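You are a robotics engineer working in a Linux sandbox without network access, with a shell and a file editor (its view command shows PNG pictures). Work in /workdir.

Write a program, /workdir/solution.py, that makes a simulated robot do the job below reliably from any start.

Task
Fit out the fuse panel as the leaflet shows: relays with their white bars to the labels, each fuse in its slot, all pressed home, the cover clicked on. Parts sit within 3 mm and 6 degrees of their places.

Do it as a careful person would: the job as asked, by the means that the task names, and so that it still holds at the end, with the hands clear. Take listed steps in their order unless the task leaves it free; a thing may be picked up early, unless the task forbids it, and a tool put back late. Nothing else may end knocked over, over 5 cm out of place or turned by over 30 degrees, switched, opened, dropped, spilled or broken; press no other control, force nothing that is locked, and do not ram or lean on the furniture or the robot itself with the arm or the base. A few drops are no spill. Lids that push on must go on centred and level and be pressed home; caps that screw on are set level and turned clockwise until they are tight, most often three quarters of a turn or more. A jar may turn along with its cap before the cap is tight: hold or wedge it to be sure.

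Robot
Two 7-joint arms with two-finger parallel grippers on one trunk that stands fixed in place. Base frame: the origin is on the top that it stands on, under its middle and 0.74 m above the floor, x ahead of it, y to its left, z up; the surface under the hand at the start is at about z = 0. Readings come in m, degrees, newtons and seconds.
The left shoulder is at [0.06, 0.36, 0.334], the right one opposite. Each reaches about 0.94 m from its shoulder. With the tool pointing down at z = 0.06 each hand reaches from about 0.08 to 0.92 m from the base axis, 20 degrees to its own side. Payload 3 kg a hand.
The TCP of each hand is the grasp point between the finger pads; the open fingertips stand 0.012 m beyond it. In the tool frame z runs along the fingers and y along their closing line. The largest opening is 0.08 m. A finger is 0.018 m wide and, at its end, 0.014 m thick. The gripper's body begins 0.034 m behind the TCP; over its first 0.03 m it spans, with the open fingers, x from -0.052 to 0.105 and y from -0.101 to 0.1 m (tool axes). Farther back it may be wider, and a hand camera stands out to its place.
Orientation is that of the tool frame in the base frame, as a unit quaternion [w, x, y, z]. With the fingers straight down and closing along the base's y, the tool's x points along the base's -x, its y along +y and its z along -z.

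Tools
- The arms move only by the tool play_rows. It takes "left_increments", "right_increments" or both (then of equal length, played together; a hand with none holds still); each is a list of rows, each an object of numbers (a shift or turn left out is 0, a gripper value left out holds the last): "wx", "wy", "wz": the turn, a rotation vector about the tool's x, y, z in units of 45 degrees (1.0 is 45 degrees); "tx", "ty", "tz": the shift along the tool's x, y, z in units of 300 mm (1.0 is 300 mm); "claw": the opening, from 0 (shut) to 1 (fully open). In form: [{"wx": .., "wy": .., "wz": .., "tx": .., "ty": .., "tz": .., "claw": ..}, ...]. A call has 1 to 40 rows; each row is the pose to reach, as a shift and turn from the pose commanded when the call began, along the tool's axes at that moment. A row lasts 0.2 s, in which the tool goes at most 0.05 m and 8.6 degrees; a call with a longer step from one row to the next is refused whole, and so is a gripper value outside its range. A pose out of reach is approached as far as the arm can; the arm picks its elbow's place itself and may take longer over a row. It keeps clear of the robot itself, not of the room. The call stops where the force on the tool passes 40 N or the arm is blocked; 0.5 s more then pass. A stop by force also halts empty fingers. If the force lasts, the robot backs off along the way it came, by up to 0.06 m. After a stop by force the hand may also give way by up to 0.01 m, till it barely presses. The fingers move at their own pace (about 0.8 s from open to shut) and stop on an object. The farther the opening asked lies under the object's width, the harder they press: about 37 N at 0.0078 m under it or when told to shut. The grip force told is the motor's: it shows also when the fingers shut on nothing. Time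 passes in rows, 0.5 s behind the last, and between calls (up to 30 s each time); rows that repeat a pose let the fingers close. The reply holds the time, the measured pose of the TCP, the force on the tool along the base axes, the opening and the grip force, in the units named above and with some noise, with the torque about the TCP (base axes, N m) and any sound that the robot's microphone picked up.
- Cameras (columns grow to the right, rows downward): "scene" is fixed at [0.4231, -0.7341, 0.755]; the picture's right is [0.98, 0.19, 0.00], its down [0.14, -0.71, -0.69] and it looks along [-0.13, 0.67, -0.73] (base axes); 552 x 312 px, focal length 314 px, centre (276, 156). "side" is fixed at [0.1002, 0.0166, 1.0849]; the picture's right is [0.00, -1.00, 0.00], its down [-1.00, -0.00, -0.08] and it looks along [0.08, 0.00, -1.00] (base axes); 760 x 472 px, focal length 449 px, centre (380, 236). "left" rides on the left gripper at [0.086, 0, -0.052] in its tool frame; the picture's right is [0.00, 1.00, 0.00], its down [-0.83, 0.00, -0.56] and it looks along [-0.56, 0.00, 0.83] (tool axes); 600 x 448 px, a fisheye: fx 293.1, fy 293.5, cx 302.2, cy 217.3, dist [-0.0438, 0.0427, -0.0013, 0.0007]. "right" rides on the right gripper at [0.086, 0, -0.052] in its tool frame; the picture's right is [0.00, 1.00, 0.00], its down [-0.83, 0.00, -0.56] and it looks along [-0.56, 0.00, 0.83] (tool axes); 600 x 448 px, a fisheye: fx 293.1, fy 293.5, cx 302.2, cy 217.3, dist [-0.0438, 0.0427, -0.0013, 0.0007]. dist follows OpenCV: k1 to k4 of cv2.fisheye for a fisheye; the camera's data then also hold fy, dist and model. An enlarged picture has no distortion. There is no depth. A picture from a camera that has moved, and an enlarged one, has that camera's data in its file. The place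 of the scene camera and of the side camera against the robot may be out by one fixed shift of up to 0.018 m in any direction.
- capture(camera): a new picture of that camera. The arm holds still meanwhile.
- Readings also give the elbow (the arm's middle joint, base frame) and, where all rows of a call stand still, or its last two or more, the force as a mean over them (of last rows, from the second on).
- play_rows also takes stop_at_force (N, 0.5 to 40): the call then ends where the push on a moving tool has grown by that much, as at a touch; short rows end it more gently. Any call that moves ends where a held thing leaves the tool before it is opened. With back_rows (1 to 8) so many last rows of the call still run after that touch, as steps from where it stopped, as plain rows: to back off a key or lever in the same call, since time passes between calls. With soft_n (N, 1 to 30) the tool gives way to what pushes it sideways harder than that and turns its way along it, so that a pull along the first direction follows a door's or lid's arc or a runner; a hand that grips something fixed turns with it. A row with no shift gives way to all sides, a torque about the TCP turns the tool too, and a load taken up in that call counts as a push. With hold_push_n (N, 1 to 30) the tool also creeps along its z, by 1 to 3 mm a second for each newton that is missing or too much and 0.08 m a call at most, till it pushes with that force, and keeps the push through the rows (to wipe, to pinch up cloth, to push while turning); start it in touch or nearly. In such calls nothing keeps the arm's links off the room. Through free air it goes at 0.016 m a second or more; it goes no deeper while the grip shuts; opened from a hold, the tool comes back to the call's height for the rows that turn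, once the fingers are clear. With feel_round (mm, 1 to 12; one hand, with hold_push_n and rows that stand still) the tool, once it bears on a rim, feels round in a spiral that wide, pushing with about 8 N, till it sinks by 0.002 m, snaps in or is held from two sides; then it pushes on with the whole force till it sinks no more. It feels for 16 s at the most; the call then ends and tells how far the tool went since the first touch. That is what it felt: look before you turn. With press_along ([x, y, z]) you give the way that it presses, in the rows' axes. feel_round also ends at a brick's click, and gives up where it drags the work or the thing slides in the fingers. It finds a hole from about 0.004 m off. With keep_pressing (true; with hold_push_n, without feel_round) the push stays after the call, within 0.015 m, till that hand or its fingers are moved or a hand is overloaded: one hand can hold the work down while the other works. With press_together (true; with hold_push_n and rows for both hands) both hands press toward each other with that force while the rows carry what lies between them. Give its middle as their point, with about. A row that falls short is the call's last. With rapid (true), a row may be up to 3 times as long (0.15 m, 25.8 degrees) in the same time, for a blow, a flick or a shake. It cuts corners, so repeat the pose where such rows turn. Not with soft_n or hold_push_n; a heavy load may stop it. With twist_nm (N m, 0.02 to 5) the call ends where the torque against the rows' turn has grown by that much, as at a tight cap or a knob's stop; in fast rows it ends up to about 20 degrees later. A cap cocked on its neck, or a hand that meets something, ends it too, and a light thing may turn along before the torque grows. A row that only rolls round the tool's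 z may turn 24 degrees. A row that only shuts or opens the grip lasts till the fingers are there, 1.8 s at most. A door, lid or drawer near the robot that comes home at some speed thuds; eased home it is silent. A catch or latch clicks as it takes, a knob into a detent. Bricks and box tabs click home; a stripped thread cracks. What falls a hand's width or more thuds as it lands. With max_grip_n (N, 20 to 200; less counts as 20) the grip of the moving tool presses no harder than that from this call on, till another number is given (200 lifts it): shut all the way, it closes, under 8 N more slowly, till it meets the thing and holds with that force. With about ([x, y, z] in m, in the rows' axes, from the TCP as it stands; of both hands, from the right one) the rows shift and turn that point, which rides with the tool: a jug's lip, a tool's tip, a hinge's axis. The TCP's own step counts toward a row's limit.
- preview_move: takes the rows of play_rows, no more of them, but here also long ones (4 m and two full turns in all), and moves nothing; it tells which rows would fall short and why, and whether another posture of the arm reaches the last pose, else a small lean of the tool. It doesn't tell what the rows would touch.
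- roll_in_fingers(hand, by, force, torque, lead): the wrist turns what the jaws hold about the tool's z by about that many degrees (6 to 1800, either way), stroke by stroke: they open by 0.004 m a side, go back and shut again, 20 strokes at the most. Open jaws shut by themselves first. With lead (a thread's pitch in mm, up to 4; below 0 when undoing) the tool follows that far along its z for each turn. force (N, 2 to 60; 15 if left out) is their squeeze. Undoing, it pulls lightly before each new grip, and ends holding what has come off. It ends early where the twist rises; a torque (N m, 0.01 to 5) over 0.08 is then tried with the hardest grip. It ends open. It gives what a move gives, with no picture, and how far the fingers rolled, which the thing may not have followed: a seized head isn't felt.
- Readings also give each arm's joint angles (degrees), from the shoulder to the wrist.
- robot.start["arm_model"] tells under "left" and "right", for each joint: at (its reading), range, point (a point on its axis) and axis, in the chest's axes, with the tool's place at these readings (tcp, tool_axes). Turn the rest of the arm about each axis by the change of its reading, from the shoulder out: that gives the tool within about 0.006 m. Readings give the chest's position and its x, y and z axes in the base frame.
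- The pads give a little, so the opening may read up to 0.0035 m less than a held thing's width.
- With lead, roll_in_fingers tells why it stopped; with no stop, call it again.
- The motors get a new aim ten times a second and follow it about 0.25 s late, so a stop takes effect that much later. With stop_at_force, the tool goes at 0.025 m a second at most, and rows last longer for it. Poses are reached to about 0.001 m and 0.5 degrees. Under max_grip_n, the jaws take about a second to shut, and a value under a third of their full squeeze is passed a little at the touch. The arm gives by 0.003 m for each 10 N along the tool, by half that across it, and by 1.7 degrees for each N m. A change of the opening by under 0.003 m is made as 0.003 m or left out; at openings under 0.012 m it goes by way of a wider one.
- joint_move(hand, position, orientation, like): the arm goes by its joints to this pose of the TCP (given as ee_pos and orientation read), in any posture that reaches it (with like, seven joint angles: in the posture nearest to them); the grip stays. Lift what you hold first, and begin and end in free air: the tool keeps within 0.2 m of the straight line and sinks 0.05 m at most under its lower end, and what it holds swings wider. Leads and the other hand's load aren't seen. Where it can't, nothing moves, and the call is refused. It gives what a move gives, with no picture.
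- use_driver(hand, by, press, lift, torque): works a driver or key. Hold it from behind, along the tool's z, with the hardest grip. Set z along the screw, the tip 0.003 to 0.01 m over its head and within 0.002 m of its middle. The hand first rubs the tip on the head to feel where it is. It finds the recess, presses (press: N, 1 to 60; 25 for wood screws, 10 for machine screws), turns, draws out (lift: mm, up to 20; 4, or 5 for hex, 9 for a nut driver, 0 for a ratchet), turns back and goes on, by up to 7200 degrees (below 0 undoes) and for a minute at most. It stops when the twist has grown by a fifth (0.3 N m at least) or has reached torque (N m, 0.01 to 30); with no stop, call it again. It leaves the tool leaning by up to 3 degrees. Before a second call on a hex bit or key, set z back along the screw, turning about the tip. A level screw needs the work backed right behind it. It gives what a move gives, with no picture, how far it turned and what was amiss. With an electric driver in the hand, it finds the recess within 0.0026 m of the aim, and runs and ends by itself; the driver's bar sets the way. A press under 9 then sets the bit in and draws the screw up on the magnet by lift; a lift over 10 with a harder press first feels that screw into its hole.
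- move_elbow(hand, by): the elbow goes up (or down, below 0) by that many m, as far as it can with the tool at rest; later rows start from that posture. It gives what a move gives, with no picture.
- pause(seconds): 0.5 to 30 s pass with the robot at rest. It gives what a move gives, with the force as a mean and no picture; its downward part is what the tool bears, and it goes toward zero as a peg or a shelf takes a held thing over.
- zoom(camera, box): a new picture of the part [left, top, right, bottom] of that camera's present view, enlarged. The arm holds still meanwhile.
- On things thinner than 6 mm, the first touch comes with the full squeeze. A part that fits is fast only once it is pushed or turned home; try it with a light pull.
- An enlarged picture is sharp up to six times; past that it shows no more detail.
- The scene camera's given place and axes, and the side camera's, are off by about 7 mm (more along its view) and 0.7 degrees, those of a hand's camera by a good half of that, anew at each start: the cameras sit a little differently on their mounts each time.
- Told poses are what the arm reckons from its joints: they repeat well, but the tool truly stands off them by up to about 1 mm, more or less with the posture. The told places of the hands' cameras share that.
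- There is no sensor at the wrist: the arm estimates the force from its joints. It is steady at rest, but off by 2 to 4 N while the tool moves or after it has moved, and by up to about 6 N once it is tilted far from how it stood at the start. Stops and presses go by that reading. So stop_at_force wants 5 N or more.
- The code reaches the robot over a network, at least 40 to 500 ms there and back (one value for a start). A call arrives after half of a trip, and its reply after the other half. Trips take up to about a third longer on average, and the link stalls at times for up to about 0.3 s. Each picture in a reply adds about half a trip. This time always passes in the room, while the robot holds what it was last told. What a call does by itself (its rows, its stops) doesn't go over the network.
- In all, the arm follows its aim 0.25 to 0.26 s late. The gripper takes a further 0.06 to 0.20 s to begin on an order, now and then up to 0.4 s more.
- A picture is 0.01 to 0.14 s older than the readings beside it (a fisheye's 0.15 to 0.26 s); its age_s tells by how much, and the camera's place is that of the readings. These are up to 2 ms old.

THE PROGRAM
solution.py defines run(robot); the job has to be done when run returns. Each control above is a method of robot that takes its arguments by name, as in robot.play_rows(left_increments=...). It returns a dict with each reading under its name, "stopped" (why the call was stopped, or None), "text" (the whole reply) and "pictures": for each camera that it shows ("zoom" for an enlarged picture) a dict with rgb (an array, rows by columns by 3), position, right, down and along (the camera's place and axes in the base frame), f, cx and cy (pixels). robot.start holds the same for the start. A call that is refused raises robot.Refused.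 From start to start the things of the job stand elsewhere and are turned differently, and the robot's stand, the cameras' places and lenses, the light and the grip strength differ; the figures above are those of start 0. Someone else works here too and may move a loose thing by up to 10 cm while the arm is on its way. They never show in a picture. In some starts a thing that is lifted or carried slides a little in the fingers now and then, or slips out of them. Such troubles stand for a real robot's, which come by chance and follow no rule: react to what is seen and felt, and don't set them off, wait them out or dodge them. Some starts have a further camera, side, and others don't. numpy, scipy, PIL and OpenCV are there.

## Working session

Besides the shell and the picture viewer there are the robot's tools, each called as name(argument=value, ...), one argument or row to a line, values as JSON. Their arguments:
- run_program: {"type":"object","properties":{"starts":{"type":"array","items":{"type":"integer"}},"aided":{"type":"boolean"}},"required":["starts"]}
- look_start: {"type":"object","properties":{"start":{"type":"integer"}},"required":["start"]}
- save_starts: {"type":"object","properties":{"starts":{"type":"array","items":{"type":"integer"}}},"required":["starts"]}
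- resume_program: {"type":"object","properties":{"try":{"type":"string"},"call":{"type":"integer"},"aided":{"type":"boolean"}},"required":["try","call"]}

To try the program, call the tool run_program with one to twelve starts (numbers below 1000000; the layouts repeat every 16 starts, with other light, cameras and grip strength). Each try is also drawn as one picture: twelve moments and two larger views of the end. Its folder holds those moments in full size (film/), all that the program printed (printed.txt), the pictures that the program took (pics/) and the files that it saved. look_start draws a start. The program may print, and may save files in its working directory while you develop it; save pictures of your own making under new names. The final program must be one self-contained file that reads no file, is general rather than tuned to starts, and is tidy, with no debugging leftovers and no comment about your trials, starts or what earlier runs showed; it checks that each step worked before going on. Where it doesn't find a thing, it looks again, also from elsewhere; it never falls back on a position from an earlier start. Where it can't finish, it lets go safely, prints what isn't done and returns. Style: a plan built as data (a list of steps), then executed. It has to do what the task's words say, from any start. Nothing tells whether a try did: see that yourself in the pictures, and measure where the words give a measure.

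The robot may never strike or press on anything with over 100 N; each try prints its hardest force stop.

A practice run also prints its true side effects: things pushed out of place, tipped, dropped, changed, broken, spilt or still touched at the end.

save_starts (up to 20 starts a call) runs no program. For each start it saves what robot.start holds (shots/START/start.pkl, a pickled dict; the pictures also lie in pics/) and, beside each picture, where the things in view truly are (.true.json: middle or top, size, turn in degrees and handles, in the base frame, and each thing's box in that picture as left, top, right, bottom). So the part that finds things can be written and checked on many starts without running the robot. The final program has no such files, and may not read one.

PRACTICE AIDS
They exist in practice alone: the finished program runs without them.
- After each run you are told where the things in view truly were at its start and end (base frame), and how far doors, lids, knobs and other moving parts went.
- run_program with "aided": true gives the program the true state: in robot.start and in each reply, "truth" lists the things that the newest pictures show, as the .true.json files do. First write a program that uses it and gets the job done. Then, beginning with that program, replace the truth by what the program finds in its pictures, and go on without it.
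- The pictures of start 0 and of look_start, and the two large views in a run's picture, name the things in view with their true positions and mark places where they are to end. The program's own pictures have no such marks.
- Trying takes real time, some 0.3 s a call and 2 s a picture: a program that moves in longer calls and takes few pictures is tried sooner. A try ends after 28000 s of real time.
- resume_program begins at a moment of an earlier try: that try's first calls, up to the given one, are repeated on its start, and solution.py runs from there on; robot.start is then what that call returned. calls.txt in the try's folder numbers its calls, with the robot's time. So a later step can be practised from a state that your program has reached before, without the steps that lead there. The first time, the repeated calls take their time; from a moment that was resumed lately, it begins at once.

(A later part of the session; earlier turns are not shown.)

run_program(
  starts=[400,401,402,403,404,405,406,407,408,409,410,412],
)

```text
start 400: the program ran to its end; ended at 1184 s after 575 calls; force stops 0; side effects: none; picture: runs/044_start400/film.png
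truly, at the start (base frame, m): blue fuse middle [0.168, -0.083, 0.004], turned 174.0 degrees; green fuse middle [0.199, 0.115, 0.004], turned 119.0 degrees; yellow fuse middle [0.499, 0.202, 0.004], turned -14.0 degrees; red fuse middle [0.158, 0.213, 0.004], turned -62.0 degrees; orange fuse middle [0.458, -0.006, 0.004], turned 40.0 degrees; yellow fuse middle [0.451, 0.263, 0.004], turned -114.0 degrees; blue fuse middle [0.495, 0.139, 0.004], turned 134.0 degrees; green fuse middle [0.4, 0.056, 0.004], turned 0.0 degrees; grey relay middle [0.285, 0.352, 0.014], turned -101.0 degrees; grey relay middle [0.208, -0.145, 0.014], turned 11.0 degrees; brown relay middle [0.212, 0.049, 0.014], turned -169.0 degrees; clear fuse panel cover middle [0.287, -0.35, 0.03], turned 120.0 degrees; fuse panel leaflet middle [0.646, 0.052, 0.133], turned -94.0 degrees; wooden fuse holder middle [0.335, 0.18, 0.009], turned -90.0 degrees; green scrap tray middle [0.32, 0.475, 0.018], turned -90.0 degrees; dirty paper filter middle [0.415, 0.61, 0.028], turned -90.0 degrees
truly, at the end (base frame, m): blue fuse middle [0.288, 0.01, 0.039], turned -90.0 degrees; green fuse middle [0.288, -0.151, 0.038], turned -90.0 degrees; yellow fuse middle [0.288, -0.105, 0.039], turned -90.0 degrees; red fuse middle [0.288, -0.059, 0.038], turned -90.0 degrees; orange fuse middle [0.288, -0.082, 0.038], turned -90.0 degrees; yellow fuse middle [0.288, -0.036, 0.038], turned -90.0 degrees; blue fuse middle [0.288, -0.128, 0.038], turned -90.0 degrees; green fuse middle [0.288, -0.013, 0.039], turned -90.0 degrees; grey relay middle [0.341, -0.01, 0.042], turned -90.0 degrees; grey relay middle [0.341, -0.07, 0.042], turned -90.0 degrees; brown relay middle [0.341, -0.13, 0.042], turned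 -90.0 degrees; clear fuse panel cover middle [0.31, -0.07, 0.055], turned 90.0 degrees; red filter cover middle [0.28, 0.62, 0.052], turned -90.0 degrees; blue-band camshaft middle [0.276, -0.858, 0.031], turned -90.0 degrees; red-band camshaft middle [0.204, -0.858, 0.031], turned -90.0 degrees
The panel is fitted out and closed.

start 401: the program ran to its end; ended at 1257 s after 627 calls; force stops 0; side effects: none; picture: runs/044_start401/film.png
truly, at the start (base frame, m): blue fuse middle [0.479, 0.039, 0.004], turned -153.0 degrees; green fuse middle [0.301, 0.327, 0.004], turned 46.0 degrees; yellow fuse middle [0.385, 0.071, 0.004], turned -151.0 degrees; red fuse middle [0.402, 0.341, 0.004], turned -168.0 degrees; orange fuse middle [0.05, 0.192, 0.004], turned -7.0 degrees; yellow fuse middle [0.503, 0.148, 0.004], turned 20.0 degrees; blue fuse middle [0.402, 0.018, 0.004], turned 101.0 degrees; green fuse middle [0.498, 0.278, 0.004], turned 19.0 degrees; grey relay middle [0.429, -0.035, 0.014], turned 173.0 degrees; grey relay middle [0.423, -0.196, 0.014], turned -70.0 degrees; brown relay middle [0.097, 0.026, 0.014], turned 13.0 degrees; clear fuse panel cover middle [0.238, -0.318, 0.03], turned -52.0 degrees; fuse panel leaflet middle [0.644, 0.056, 0.133], turned -90.0 degrees; wooden fuse holder middle [0.335, 0.18, 0.009], turned -90.0 degrees; green scrap tray middle [0.32, 0.475, 0.018], turned -90.0 degrees; dirty paper filter middle [0.415, 0.61, 0.028], turned -90.0 degrees
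truly, at the end (base frame, m): blue fuse middle [0.288, -0.127, 0.038], turned -90.0 degrees; green fuse middle [0.288, -0.151, 0.038], turned -90.0 degrees; yellow fuse middle [0.288, -0.035, 0.039], turned -90.0 degrees; red fuse middle [0.288, -0.058, 0.039], turned 90.0 degrees; orange fuse middle [0.288, -0.081, 0.038], turned -90.0 degrees; yellow fuse middle [0.288, -0.105, 0.038], turned -90.0 degrees; blue fuse middle [0.288, 0.011, 0.038], turned -90.0 degrees; green fuse middle [0.288, -0.012, 0.038], turned -90.0 degrees; grey relay middle [0.341, -0.01, 0.042], turned -90.0 degrees; grey relay middle [0.341, -0.07, 0.042], turned -90.0 degrees; brown relay middle [0.341, -0.13, 0.042], turned -90.0 degrees; clear fuse panel cover middle [0.31, -0.07, 0.055], turned 90.0 degrees; red filter cover middle [0.28, 0.62, 0.052], turned -90.0 degrees; blue-band camshaft middle [0.276, -0.858, 0.031], turned -90.0 degrees; red-band camshaft middle [0.204, -0.858, 0.031], turned -90.0 degrees
The panel is fitted out and closed.

start 402: the program ran to its end; ended at 1348 s after 640 calls; force stops 0; side effects: none; picture: runs/044_start402/film.png
truly, at the start (base frame, m): blue fuse middle [0.342, 0.209, 0.004], turned -171.0 degrees; green fuse middle [0.148, -0.139, 0.004], turned -132.0 degrees; yellow fuse middle [0.331, -0.03, 0.004], turned 105.0 degrees; red fuse middle [0.514, -0.077, 0.004], turned -14.0 degrees; orange fuse middle [0.189, -0.275, 0.004], turned 33.0 degrees; yellow fuse middle [0.393, -0.056, 0.004], turned -162.0 degrees; blue fuse middle [0.474, -0.174, 0.004], turned 48.0 degrees; green fuse middle [0.131, 0.004, 0.004], turned 150.0 degrees; grey relay middle [0.155, -0.206, 0.014], turned -82.0 degrees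; grey relay middle [0.489, 0.113, 0.014], turned -151.0 degrees; brown relay middle [0.511, 0.235, 0.014], turned 136.0 degrees; clear fuse panel cover middle [0.295, -0.557, 0.03], turned 36.0 degrees; fuse panel leaflet middle [0.66, -0.116, 0.133], turned -93.0 degrees; wooden fuse holder middle [0.335, 0.08, 0.009], turned -90.0 degrees; green scrap tray middle [0.32, 0.375, 0.018], turned -90.0 degrees
truly, at the end (base frame, m): blue fuse middle [0.288, -0.228, 0.038], turned -90.0 degrees; green fuse middle [0.288, -0.25, 0.038], turned -90.0 degrees; yellow fuse middle [0.288, -0.135, 0.038], turned -90.0 degrees; red fuse middle [0.288, -0.158, 0.039], turned -90.0 degrees; orange fuse middle [0.288, -0.182, 0.038], turned -90.0 degrees; yellow fuse middle [0.288, -0.204, 0.039], turned -90.0 degrees; blue fuse middle [0.288, -0.089, 0.039], turned -90.0 degrees; green fuse middle [0.288, -0.112, 0.039], turned -90.0 degrees; grey relay middle [0.341, -0.11, 0.043], turned -91.0 degrees; grey relay middle [0.341, -0.17, 0.042], turned -90.0 degrees; brown relay middle [0.341, -0.23, 0.042], turned -90.0 degrees; clear fuse panel cover middle [0.31, -0.17, 0.055], turned 90.0 degrees; new paper filter middle [0.285, 0.8, 0.028], turned -90.0 degrees
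fit the blue fuse: the blue fuse isn't where it was
The panel is fitted out and closed.

start 403: the program ran to its end; ended at 1094 s after 541 calls; force stops 0; side effects: none; picture: runs/044_start403/film.png
truly, at the start (base frame, m): blue fuse middle [0.191, -0.047, 0.004], turned -92.0 degrees; green fuse middle [0.44, -0.263, 0.004], turned 15.0 degrees; yellow fuse middle [0.486, -0.047, 0.004], turned -7.0 degrees; red fuse middle [0.307, 0.138, 0.004], turned -100.0 degrees; orange fuse middle [0.5, 0.031, 0.004], turned -179.0 degrees; yellow fuse middle [0.518, -0.156, 0.004], turned -168.0 degrees; blue fuse middle [0.199, -0.139, 0.004], turned 152.0 degrees; green fuse middle [0.452, -0.152, 0.004], turned -160.0 degrees; grey relay middle [0.135, 0.101, 0.014], turned 39.0 degrees; grey relay middle [0.489, 0.103, 0.014], turned 85.0 degrees; brown relay middle [0.439, -0.207, 0.014], turned 162.0 degrees; clear fuse panel cover middle [0.35, -0.561, 0.03], turned 118.0 degrees; fuse panel leaflet middle [0.658, -0.268, 0.133], turned -89.0 degrees; wooden fuse holder middle [0.335, -0.02, 0.009], turned -90.0 degrees; dirty paper filter middle [0.415, 0.41, 0.028], turned -90.0 degrees; air cleaner leaflet middle [0.624, 0.56, 0.133], turned -90.0 degrees
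truly, at the end (base frame, m): blue fuse middle [0.288, -0.19, 0.039], turned -90.0 degrees; green fuse middle [0.288, -0.351, 0.038], turned -90.0 degrees; yellow fuse middle [0.288, -0.236, 0.038], turned -90.0 degrees; red fuse middle [0.288, -0.259, 0.038], turned -90.0 degrees; orange fuse middle [0.288, -0.282, 0.039], turned -90.0 degrees; yellow fuse middle [0.288, -0.305, 0.039], turned -90.0 degrees; blue fuse middle [0.288, -0.328, 0.038], turned -90.0 degrees; green fuse middle [0.288, -0.213, 0.038], turned -90.0 degrees; grey relay middle [0.341, -0.27, 0.042], turned -91.0 degrees; grey relay middle [0.341, -0.21, 0.042], turned -90.0 degrees; brown relay middle [0.341, -0.33, 0.042], turned -90.0 degrees; clear fuse panel cover middle [0.31, -0.27, 0.055], turned -90.0 degrees; yellow foam sleeve middle [0.275, 0.805, 0.026], turned -90.0 degrees; new paper filter middle [0.285, 0.7, 0.028], turned -90.0 degrees
The panel is fitted out and closed.

start 404: the program ran to its end; ended at 1246 s after 635 calls; force stops 0; side effects: none; picture: runs/044_start404/film.png
truly, at the start (base frame, m): blue fuse middle [0.254, 0.208, 0.004], turned -148.0 degrees; green fuse middle [0.514, 0.164, 0.004], turned -112.0 degrees; yellow fuse middle [0.407, 0.203, 0.004], turned -2.0 degrees; red fuse middle [0.143, -0.078, 0.004], turned 41.0 degrees; orange fuse middle [0.327, 0.228, 0.004], turned -27.0 degrees; yellow fuse middle [0.079, -0.093, 0.004], turned -111.0 degrees; blue fuse middle [0.127, 0.065, 0.004], turned 33.0 degrees; green fuse middle [0.511, -0.041, 0.004], turned -82.0 degrees; grey relay middle [0.178, -0.235, 0.014], turned -24.0 degrees; grey relay middle [0.423, -0.039, 0.014], turned -77.0 degrees; brown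 relay middle [0.464, -0.115, 0.014], turned 5.0 degrees; clear fuse panel cover middle [0.351, -0.53, 0.03], turned -140.0 degrees; fuse panel leaflet middle [0.649, -0.167, 0.133], turned -92.0 degrees; dirty paper filter middle [0.415, 0.51, 0.028], turned -90.0 degrees; air cleaner leaflet middle [0.624, 0.66, 0.133], turned -90.0 degrees
truly, at the end (base frame, m): blue fuse middle [0.288, -0.089, 0.038], turned -90.0 degrees; green fuse middle [0.288, -0.25, 0.038], turned -90.0 degrees; yellow fuse middle [0.288, -0.136, 0.038], turned -90.0 degrees; red fuse middle [0.288, -0.158, 0.039], turned -90.0 degrees; orange fuse middle [0.288, -0.181, 0.038], turned -90.0 degrees; yellow fuse middle [0.288, -0.205, 0.038], turned -90.0 degrees; blue fuse middle [0.288, -0.227, 0.039], turned -90.0 degrees; green fuse middle [0.288, -0.112, 0.039], turned -90.0 degrees; grey relay middle [0.341, -0.11, 0.042], turned -91.0 degrees; grey relay middle [0.341, -0.17, 0.042], turned -90.0 degrees; brown relay middle [0.341, -0.23, 0.043], turned -90.0 degrees; clear fuse panel cover middle [0.31, -0.17, 0.055], turned -90.0 degrees; new paper filter middle [0.285, 0.8, 0.028], turned -90.0 degrees
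The panel is fitted out and closed.

start 405: the program ran to its end; ended at 1439 s after 659 calls; force stops 0; side effects: none; picture: runs/044_start405/film.png
truly, at the start (base frame, m): blue fuse middle [0.353, 0.003, 0.004], turned -88.0 degrees; green fuse middle [0.089, 0.101, 0.004], turned -24.0 degrees; yellow fuse middle [0.213, 0.253, 0.004], turned -179.0 degrees; red fuse middle [0.397, -0.086, 0.004], turned -102.0 degrees; orange fuse middle [0.49, -0.129, 0.004], turned 6.0 degrees; yellow fuse middle [0.165, -0.151, 0.004], turned 168.0 degrees; blue fuse middle [0.49, 0.048, 0.004], turned 104.0 degrees; green fuse middle [0.488, 0.123, 0.004], turned -101.0 degrees; grey relay middle [0.402, -0.015, 0.014], turned -88.0 degrees; grey relay middle [0.177, -0.094, 0.014], turned -8.0 degrees; brown relay middle [0.173, -0.004, 0.014], turned 118.0 degrees; clear fuse panel cover middle [0.279, -0.354, 0.03], turned 2.0 degrees; fuse panel leaflet middle [0.652, -0.152, 0.133], turned -82.0 degrees; wooden fuse holder middle [0.335, 0.13, 0.009], turned -90.0 degrees; green scrap tray middle [0.32, 0.425, 0.018], turned -90.0 degrees
truly, at the end (base frame, m): blue fuse middle [0.288, -0.177, 0.038], turned -90.0 degrees; green fuse middle [0.288, -0.062, 0.038], turned -90.0 degrees; yellow fuse middle [0.288, -0.154, 0.038], turned -90.0 degrees; red fuse middle [0.288, -0.108, 0.038], turned -90.0 degrees; orange fuse middle [0.288, -0.131, 0.039], turned -90.0 degrees; yellow fuse middle [0.288, -0.086, 0.039], turned 90.0 degrees; blue fuse middle [0.288, -0.039, 0.038], turned -90.0 degrees; green fuse middle [0.288, -0.201, 0.038], turned -90.0 degrees; grey relay middle [0.341, -0.06, 0.042], turned -90.0 degrees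; grey relay middle [0.341, -0.12, 0.042], turned -90.0 degrees; brown relay middle [0.341, -0.18, 0.042], turned -90.0 degrees; clear fuse panel cover middle [0.31, -0.12, 0.055], turned 90.0 degrees; red filter cover middle [0.28, 0.57, 0.052], turned -90.0 degrees; new paper filter middle [0.285, 0.85, 0.028], turned -90.0 degrees
fit the brown relay: the red fuse isn't seen where it was left
The panel is fitted out and closed.

start 406: the program ran to its end; ended at 1181 s after 625 calls; force stops 0; side effects: none; picture: runs/044_start406/film.png
truly, at the start (base frame, m): blue fuse middle [0.107, -0.176, 0.004], turned -17.0 degrees; green fuse middle [0.165, -0.226, 0.004], turned -152.0 degrees; yellow fuse middle [0.399, -0.142, 0.004], turned -153.0 degrees; red fuse middle [0.488, -0.138, 0.004], turned -173.0 degrees; orange fuse middle [0.479, 0.108, 0.004], turned -160.0 degrees; yellow fuse middle [0.22, 0.162, 0.004], turned 127.0 degrees; blue fuse middle [0.314, 0.134, 0.004], turned -131.0 degrees; green fuse middle [0.505, -0.285, 0.004], turned 77.0 degrees; grey relay middle [0.421, -0.203, 0.014], turned -162.0 degrees; grey relay middle [0.484, -0.22, 0.014], turned -86.0 degrees; brown relay middle [0.484, -0.006, 0.014], turned -78.0 degrees; clear fuse panel cover middle [0.391, -0.583, 0.03], turned -144.0 degrees; fuse panel leaflet middle [0.649, -0.191, 0.133], turned -89.0 degrees; wooden fuse holder middle [0.335, -0.02, 0.009], turned -90.0 degrees
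truly, at the end (base frame, m): blue fuse middle [0.288, -0.19, 0.038], turned -90.0 degrees; green fuse middle [0.288, -0.212, 0.039], turned -90.0 degrees; yellow fuse middle [0.288, -0.235, 0.038], turned -90.0 degrees; red fuse middle [0.288, -0.258, 0.039], turned -90.0 degrees; orange fuse middle [0.288, -0.281, 0.039], turned -90.0 degrees; yellow fuse middle [0.288, -0.304, 0.038], turned -90.0 degrees; blue fuse middle [0.288, -0.327, 0.039], turned -90.0 degrees; green fuse middle [0.288, -0.351, 0.038], turned -90.0 degrees; grey relay middle [0.341, -0.27, 0.042], turned -90.0 degrees; grey relay middle [0.341, -0.21, 0.042], turned -90.0 degrees; brown relay middle [0.341, -0.33, 0.042], turned -90.0 degrees; clear fuse panel cover middle [0.31, -0.27, 0.055], turned -90.0 degrees; yellow foam sleeve middle [0.275, 0.805, 0.026], turned -90.0 degrees; new paper filter middle [0.285, 0.7, 0.028], turned -90.0 degrees
The panel is fitted out and closed.

start 407: the program ran to its end; ended at 1532 s after 675 calls; force stops 0; side effects: none; picture: runs/044_start407/film.png
truly, at the start (base frame, m): blue fuse middle [0.426, -0.159, 0.004], turned 169.0 degrees; green fuse middle [0.503, 0.157, 0.004], turned -71.0 degrees; yellow fuse middle [0.185, 0.129, 0.004], turned 117.0 degrees; red fuse middle [0.176, -0.142, 0.004], turned 13.0 degrees; orange fuse middle [0.342, 0.254, 0.004], turned 173.0 degrees; yellow fuse middle [0.31, 0.194, 0.004], turned -7.0 degrees; blue fuse middle [0.224, -0.06, 0.004], turned -138.0 degrees; green fuse middle [0.467, -0.036, 0.004], turned 69.0 degrees; grey relay middle [0.492, 0.048, 0.014], turned 100.0 degrees; grey relay middle [0.572, 0.137, 0.014], turned 45.0 degrees; brown relay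 middle [0.088, 0.089, 0.014], turned -44.0 degrees; clear fuse panel cover middle [0.306, -0.491, 0.03], turned -93.0 degrees; wooden fuse holder middle [0.335, 0.08, 0.009], turned -90.0 degrees; fuse panel leaflet middle [0.64, -0.147, 0.133], turned -88.0 degrees; green scrap tray middle [0.32, 0.375, 0.018], turned -90.0 degrees
truly, at the end (base frame, m): blue fuse middle [0.288, -0.09, 0.038], turned -90.0 degrees; green fuse middle [0.288, -0.251, 0.039], turned -90.0 degrees; yellow fuse middle [0.288, -0.205, 0.038], turned 90.0 degrees; red fuse middle [0.288, -0.159, 0.038], turned -90.0 degrees; orange fuse middle [0.288, -0.182, 0.038], turned -90.0 degrees; yellow fuse middle [0.288, -0.136, 0.038], turned -90.0 degrees; blue fuse middle [0.288, -0.228, 0.038], turned -90.0 degrees; green fuse middle [0.288, -0.113, 0.038], turned -90.0 degrees; grey relay middle [0.341, -0.17, 0.042], turned -90.0 degrees; grey relay middle [0.341, -0.11, 0.042], turned -90.0 degrees; brown relay middle [0.341, -0.23, 0.042], turned -91.0 degrees; clear fuse panel cover middle [0.31, -0.17, 0.055], turned 90.0 degrees; new paper filter middle [0.285, 0.8, 0.028], turned -90.0 degrees
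fit the green fuse: the green fuse is not in the left hand
fit the yellow fuse: the yellow fuse is not in the right hand
The panel is fitted out and closed.

start 408: the program ran to its end; ended at 1560 s after 710 calls; force stops 0; side effects: none; picture: runs/044_start408/film.png
truly, at the start (base frame, m): blue fuse middle [0.381, 0.427, 0.004], turned 76.0 degrees; green fuse middle [0.262, 0.155, 0.004], turned -30.0 degrees; yellow fuse middle [0.47, 0.252, 0.004], turned -94.0 degrees; red fuse middle [0.351, -0.158, 0.004], turned -97.0 degrees; orange fuse middle [0.448, 0.053, 0.004], turned -122.0 degrees; yellow fuse middle [0.16, 0.17, 0.004], turned -148.0 degrees; blue fuse middle [0.258, 0.427, 0.004], turned 69.0 degrees; green fuse middle [0.151, -0.024, 0.004], turned 106.0 degrees; grey relay middle [0.208, 0.066, 0.014], turned 86.0 degrees; grey relay middle [0.469, 0.195, 0.014], turned -19.0 degrees; brown relay middle [0.427, 0.124, 0.014], turned -165.0 degrees; clear fuse panel cover middle [0.179, -0.175, 0.03], turned -19.0 degrees; fuse panel leaflet middle [0.647, 0.106, 0.133], turned -86.0 degrees; wooden fuse holder middle [0.335, 0.28, 0.009], turned -90.0 degrees; green scrap tray middle [0.32, 0.575, 0.018], turned -90.0 degrees; red filter cover middle [0.28, 0.72, 0.052], turned -90.0 degrees
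truly, at the end (base frame, m): blue fuse middle [0.288, -0.027, 0.038], turned -90.0 degrees; green fuse middle [0.288, -0.05, 0.038], turned -90.0 degrees; yellow fuse middle [0.288, 0.065, 0.038], turned -90.0 degrees; red fuse middle [0.288, 0.042, 0.039], turned -90.0 degrees; orange fuse middle [0.288, 0.019, 0.038], turned -90.0 degrees; yellow fuse middle [0.288, -0.004, 0.039], turned -90.0 degrees; blue fuse middle [0.288, 0.111, 0.038], turned 90.0 degrees; green fuse middle [0.288, 0.087, 0.039], turned -90.0 degrees; grey relay middle [0.341, 0.09, 0.042], turned -90.0 degrees; grey relay middle [0.341, 0.03, 0.042], turned -90.0 degrees; brown relay middle [0.341, -0.03, 0.042], turned -90.0 degrees; clear fuse panel cover middle [0.31, 0.03, 0.055], turned -90.0 degrees; red filter cover middle [0.28, 0.72, 0.052], turned -90.0 degrees; blue-band camshaft middle [0.276, -0.758, 0.031], turned -90.0 degrees; red-band camshaft middle [0.204, -0.758, 0.031], turned -90.0 degrees; wooden cam rest middle [0.24, -0.75, 0.016], turned -90.0 degrees
fit the brown relay: the brown relay is not in the right hand
fit the green fuse: the green fuse is not in the right hand
fit the green fuse: the green fuse is not in the right hand
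fit the blue fuse: the blue fuse is not in the right hand
The panel is fitted out and closed.

start 409: the program ran to its end; ended at 1351 s after 623 calls; force stops 0; side effects: none; picture: runs/044_start409/film.png
truly, at the start (base frame, m): blue fuse middle [0.404, -0.074, 0.004], turned 87.0 degrees; green fuse middle [0.44, -0.148, 0.004], turned 75.0 degrees; yellow fuse middle [0.23, -0.076, 0.004], turned -174.0 degrees; red fuse middle [0.088, 0.151, 0.004], turned -143.0 degrees; orange fuse middle [0.171, 0.219, 0.004], turned 179.0 degrees; yellow fuse middle [0.204, 0.114, 0.004], turned 113.0 degrees; blue fuse middle [0.204, -0.014, 0.004], turned -120.0 degrees; green fuse middle [0.188, -0.236, 0.004], turned -126.0 degrees; grey relay middle [0.513, 0.08, 0.014], turned -97.0 degrees; grey relay middle [0.189, -0.18, 0.014], turned 142.0 degrees; brown relay middle [0.185, 0.048, 0.014], turned -101.0 degrees; clear fuse panel cover middle [0.334, -0.44, 0.03], turned 21.0 degrees; fuse panel leaflet middle [0.632, -0.192, 0.133], turned -83.0 degrees; wooden fuse holder middle [0.335, 0.08, 0.009], turned -90.0 degrees; green scrap tray middle [0.32, 0.375, 0.018], turned -90.0 degrees
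truly, at the end (base frame, m): blue fuse middle [0.288, -0.089, 0.038], turned -90.0 degrees; green fuse middle [0.288, -0.25, 0.038], turned -90.0 degrees; yellow fuse middle [0.288, -0.205, 0.038], turned -90.0 degrees; red fuse middle [0.288, -0.159, 0.039], turned -90.0 degrees; orange fuse middle [0.288, -0.182, 0.038], turned -90.0 degrees; yellow fuse middle [0.288, -0.136, 0.038], turned -90.0 degrees; blue fuse middle [0.288, -0.227, 0.039], turned -90.0 degrees; green fuse middle [0.288, -0.112, 0.038], turned -90.0 degrees; grey relay middle [0.341, -0.17, 0.042], turned -90.0 degrees; grey relay middle [0.341, -0.11, 0.042], turned -90.0 degrees; brown relay middle [0.341, -0.229, 0.043], turned -89.0 degrees; clear fuse panel cover middle [0.31, -0.17, 0.055], turned 90.0 degrees; new paper filter middle [0.285, 0.8, 0.028], turned -90.0 degrees
fit the red fuse: the red fuse sits badly in the right hand
The panel is fitted out and closed.

start 410: the program ran to its end; ended at 1619 s after 805 calls; force stops 0; side effects: none; picture: runs/044_start410/film.png
truly, at the start (base frame, m): blue fuse middle [0.105, -0.169, 0.004], turned 81.0 degrees; green fuse middle [0.347, 0.116, 0.004], turned -177.0 degrees; yellow fuse middle [0.182, -0.187, 0.004], turned 128.0 degrees; red fuse middle [0.092, 0.102, 0.004], turned -156.0 degrees; orange fuse middle [0.525, 0.091, 0.004], turned 114.0 degrees; yellow fuse middle [0.43, -0.171, 0.004], turned -34.0 degrees; blue fuse middle [0.141, -0.107, 0.004], turned -57.0 degrees; green fuse middle [0.451, -0.328, 0.004], turned 5.0 degrees; grey relay middle [0.08, -0.226, 0.014], turned -41.0 degrees; grey relay middle [0.449, 0.0, 0.014], turned 107.0 degrees; brown relay middle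 [0.399, 0.013, 0.014], turned -96.0 degrees; clear fuse panel cover middle [0.203, -0.605, 0.03], turned -58.0 degrees; fuse panel leaflet middle [0.605, -0.194, 0.133], turned -96.0 degrees; wooden fuse holder middle [0.285, -0.02, 0.009], turned -90.0 degrees
truly, at the end (base frame, m): blue fuse middle [0.238, -0.328, 0.038], turned 90.0 degrees; green fuse middle [0.238, -0.351, 0.038], turned 90.0 degrees; yellow fuse middle [0.238, -0.305, 0.039], turned -90.0 degrees; red fuse middle [0.238, -0.258, 0.039], turned -90.0 degrees; orange fuse middle [0.238, -0.282, 0.038], turned 90.0 degrees; yellow fuse middle [0.238, -0.235, 0.038], turned -90.0 degrees; blue fuse middle [0.238, -0.189, 0.038], turned -90.0 degrees; green fuse middle [0.238, -0.212, 0.038], turned -90.0 degrees; grey relay middle [0.291, -0.21, 0.042], turned -90.0 degrees; grey relay middle [0.291, -0.27, 0.043], turned -90.0 degrees; brown relay middle [0.291, -0.33, 0.043], turned -90.0 degrees; clear fuse panel cover middle [0.26, -0.27, 0.055], turned 90.0 degrees; new paper filter middle [0.235, 0.7, 0.028], turned -90.0 degrees; yellow foam sleeve middle [0.225, 0.805, 0.026], turned -90.0 degrees
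fit the green fuse: the green fuse is not in the right hand
The panel is fitted out and closed.

start 412: the program ran to its end; ended at 1954 s after 1013 calls; force stops 0; side effects: none; picture: runs/044_start412/film.png
truly, at the start (base frame, m): blue fuse middle [0.284, 0.042, 0.004], turned -5.0 degrees; green fuse middle [0.181, -0.311, 0.004], turned -119.0 degrees; yellow fuse middle [0.45, 0.018, 0.004], turned 138.0 degrees; red fuse middle [0.349, 0.053, 0.004], turned -85.0 degrees; orange fuse middle [0.203, -0.025, 0.004], turned 164.0 degrees; yellow fuse middle [0.183, -0.404, 0.004], turned -30.0 degrees; blue fuse middle [0.195, -0.222, 0.004], turned 12.0 degrees; green fuse middle [0.373, -0.548, 0.004], turned -23.0 degrees; grey relay middle [0.472, -0.264, 0.014], turned -121.0 degrees; grey relay middle [0.482, -0.122, 0.014], turned 168.0 degrees; brown relay middle [0.471, -0.348, 0.014], turned -114.0 degrees; clear fuse panel cover middle [0.142, -0.559, 0.03], turned 151.0 degrees; wooden fuse holder middle [0.335, -0.12, 0.009], turned -90.0 degrees; green scrap tray middle [0.32, 0.175, 0.018], turned -90.0 degrees; fuse panel leaflet middle [0.649, -0.295, 0.133], turned -85.0 degrees; dirty paper filter middle [0.415, 0.31, 0.028], turned -90.0 degrees
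truly, at the end (base frame, m): blue fuse middle [0.288, -0.428, 0.038], turned -90.0 degrees; green fuse middle [0.288, -0.451, 0.038], turned -90.0 degrees; yellow fuse middle [0.288, -0.405, 0.038], turned 90.0 degrees; red fuse middle [0.288, -0.359, 0.038], turned -90.0 degrees; orange fuse middle [0.288, -0.382, 0.038], turned -90.0 degrees; yellow fuse middle [0.288, -0.336, 0.038], turned -90.0 degrees; blue fuse middle [0.288, -0.29, 0.038], turned 90.0 degrees; green fuse middle [0.288, -0.313, 0.039], turned -90.0 degrees; grey relay middle [0.341, -0.37, 0.042], turned -90.0 degrees; grey relay middle [0.341, -0.31, 0.042], turned -90.0 degrees; brown relay middle [0.341, -0.43, 0.042], turned -90.0 degrees; clear fuse panel cover middle [0.31, -0.37, 0.055], turned 90.0 degrees; yellow foam sleeve middle [0.275, 0.705, 0.026], turned -90.0 degrees
fit the brown relay: no way for the right arm
fit the brown relay: no way for the right arm
fit the brown relay: no way for the right arm
fit the brown relay: no way for the right arm
fit the brown relay: no way for the left arm
fit the brown relay: the brown relay is not in the left hand
fit the yellow fuse: the yellow fuse is not in the left hand
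fit the yellow fuse: the yellow fuse sits badly in the right hand
fit the orange fuse: the orange fuse is not in the left hand
fit the yellow fuse: no way for the right arm
fit the blue fuse: the blue fuse is not in the left hand
fit the blue fuse: the blue fuse sits badly in the left hand
fit the blue fuse: the blue fuse is not in the right hand
The panel is fitted out and closed.
```

```bash
cd /workdir && md5sum solution.py && ls runs | tail -14 && ls runs/044_start412 runs/044_start412/film
```

```text
dd4bb436c6155c37a5ed6279aa1f8586  solution.py
042_start348
042_start362
044_start400
044_start401
044_start402
044_start403
044_start404
044_start405
044_start406
044_start407
044_start408
044_start409
044_start410
044_start412
runs/044_start412:
calls.txt
film
film.png
pics
printed.txt
solution.py

runs/044_start412/film:
00_0s.png
01_39s.png
02_77s.png
03_132s.png
04_277s.png
05_435s.png
06_667s.png
07_914s.png
08_1249s.png
09_1476s.png
10_1723s.png
11_1954s.png
```

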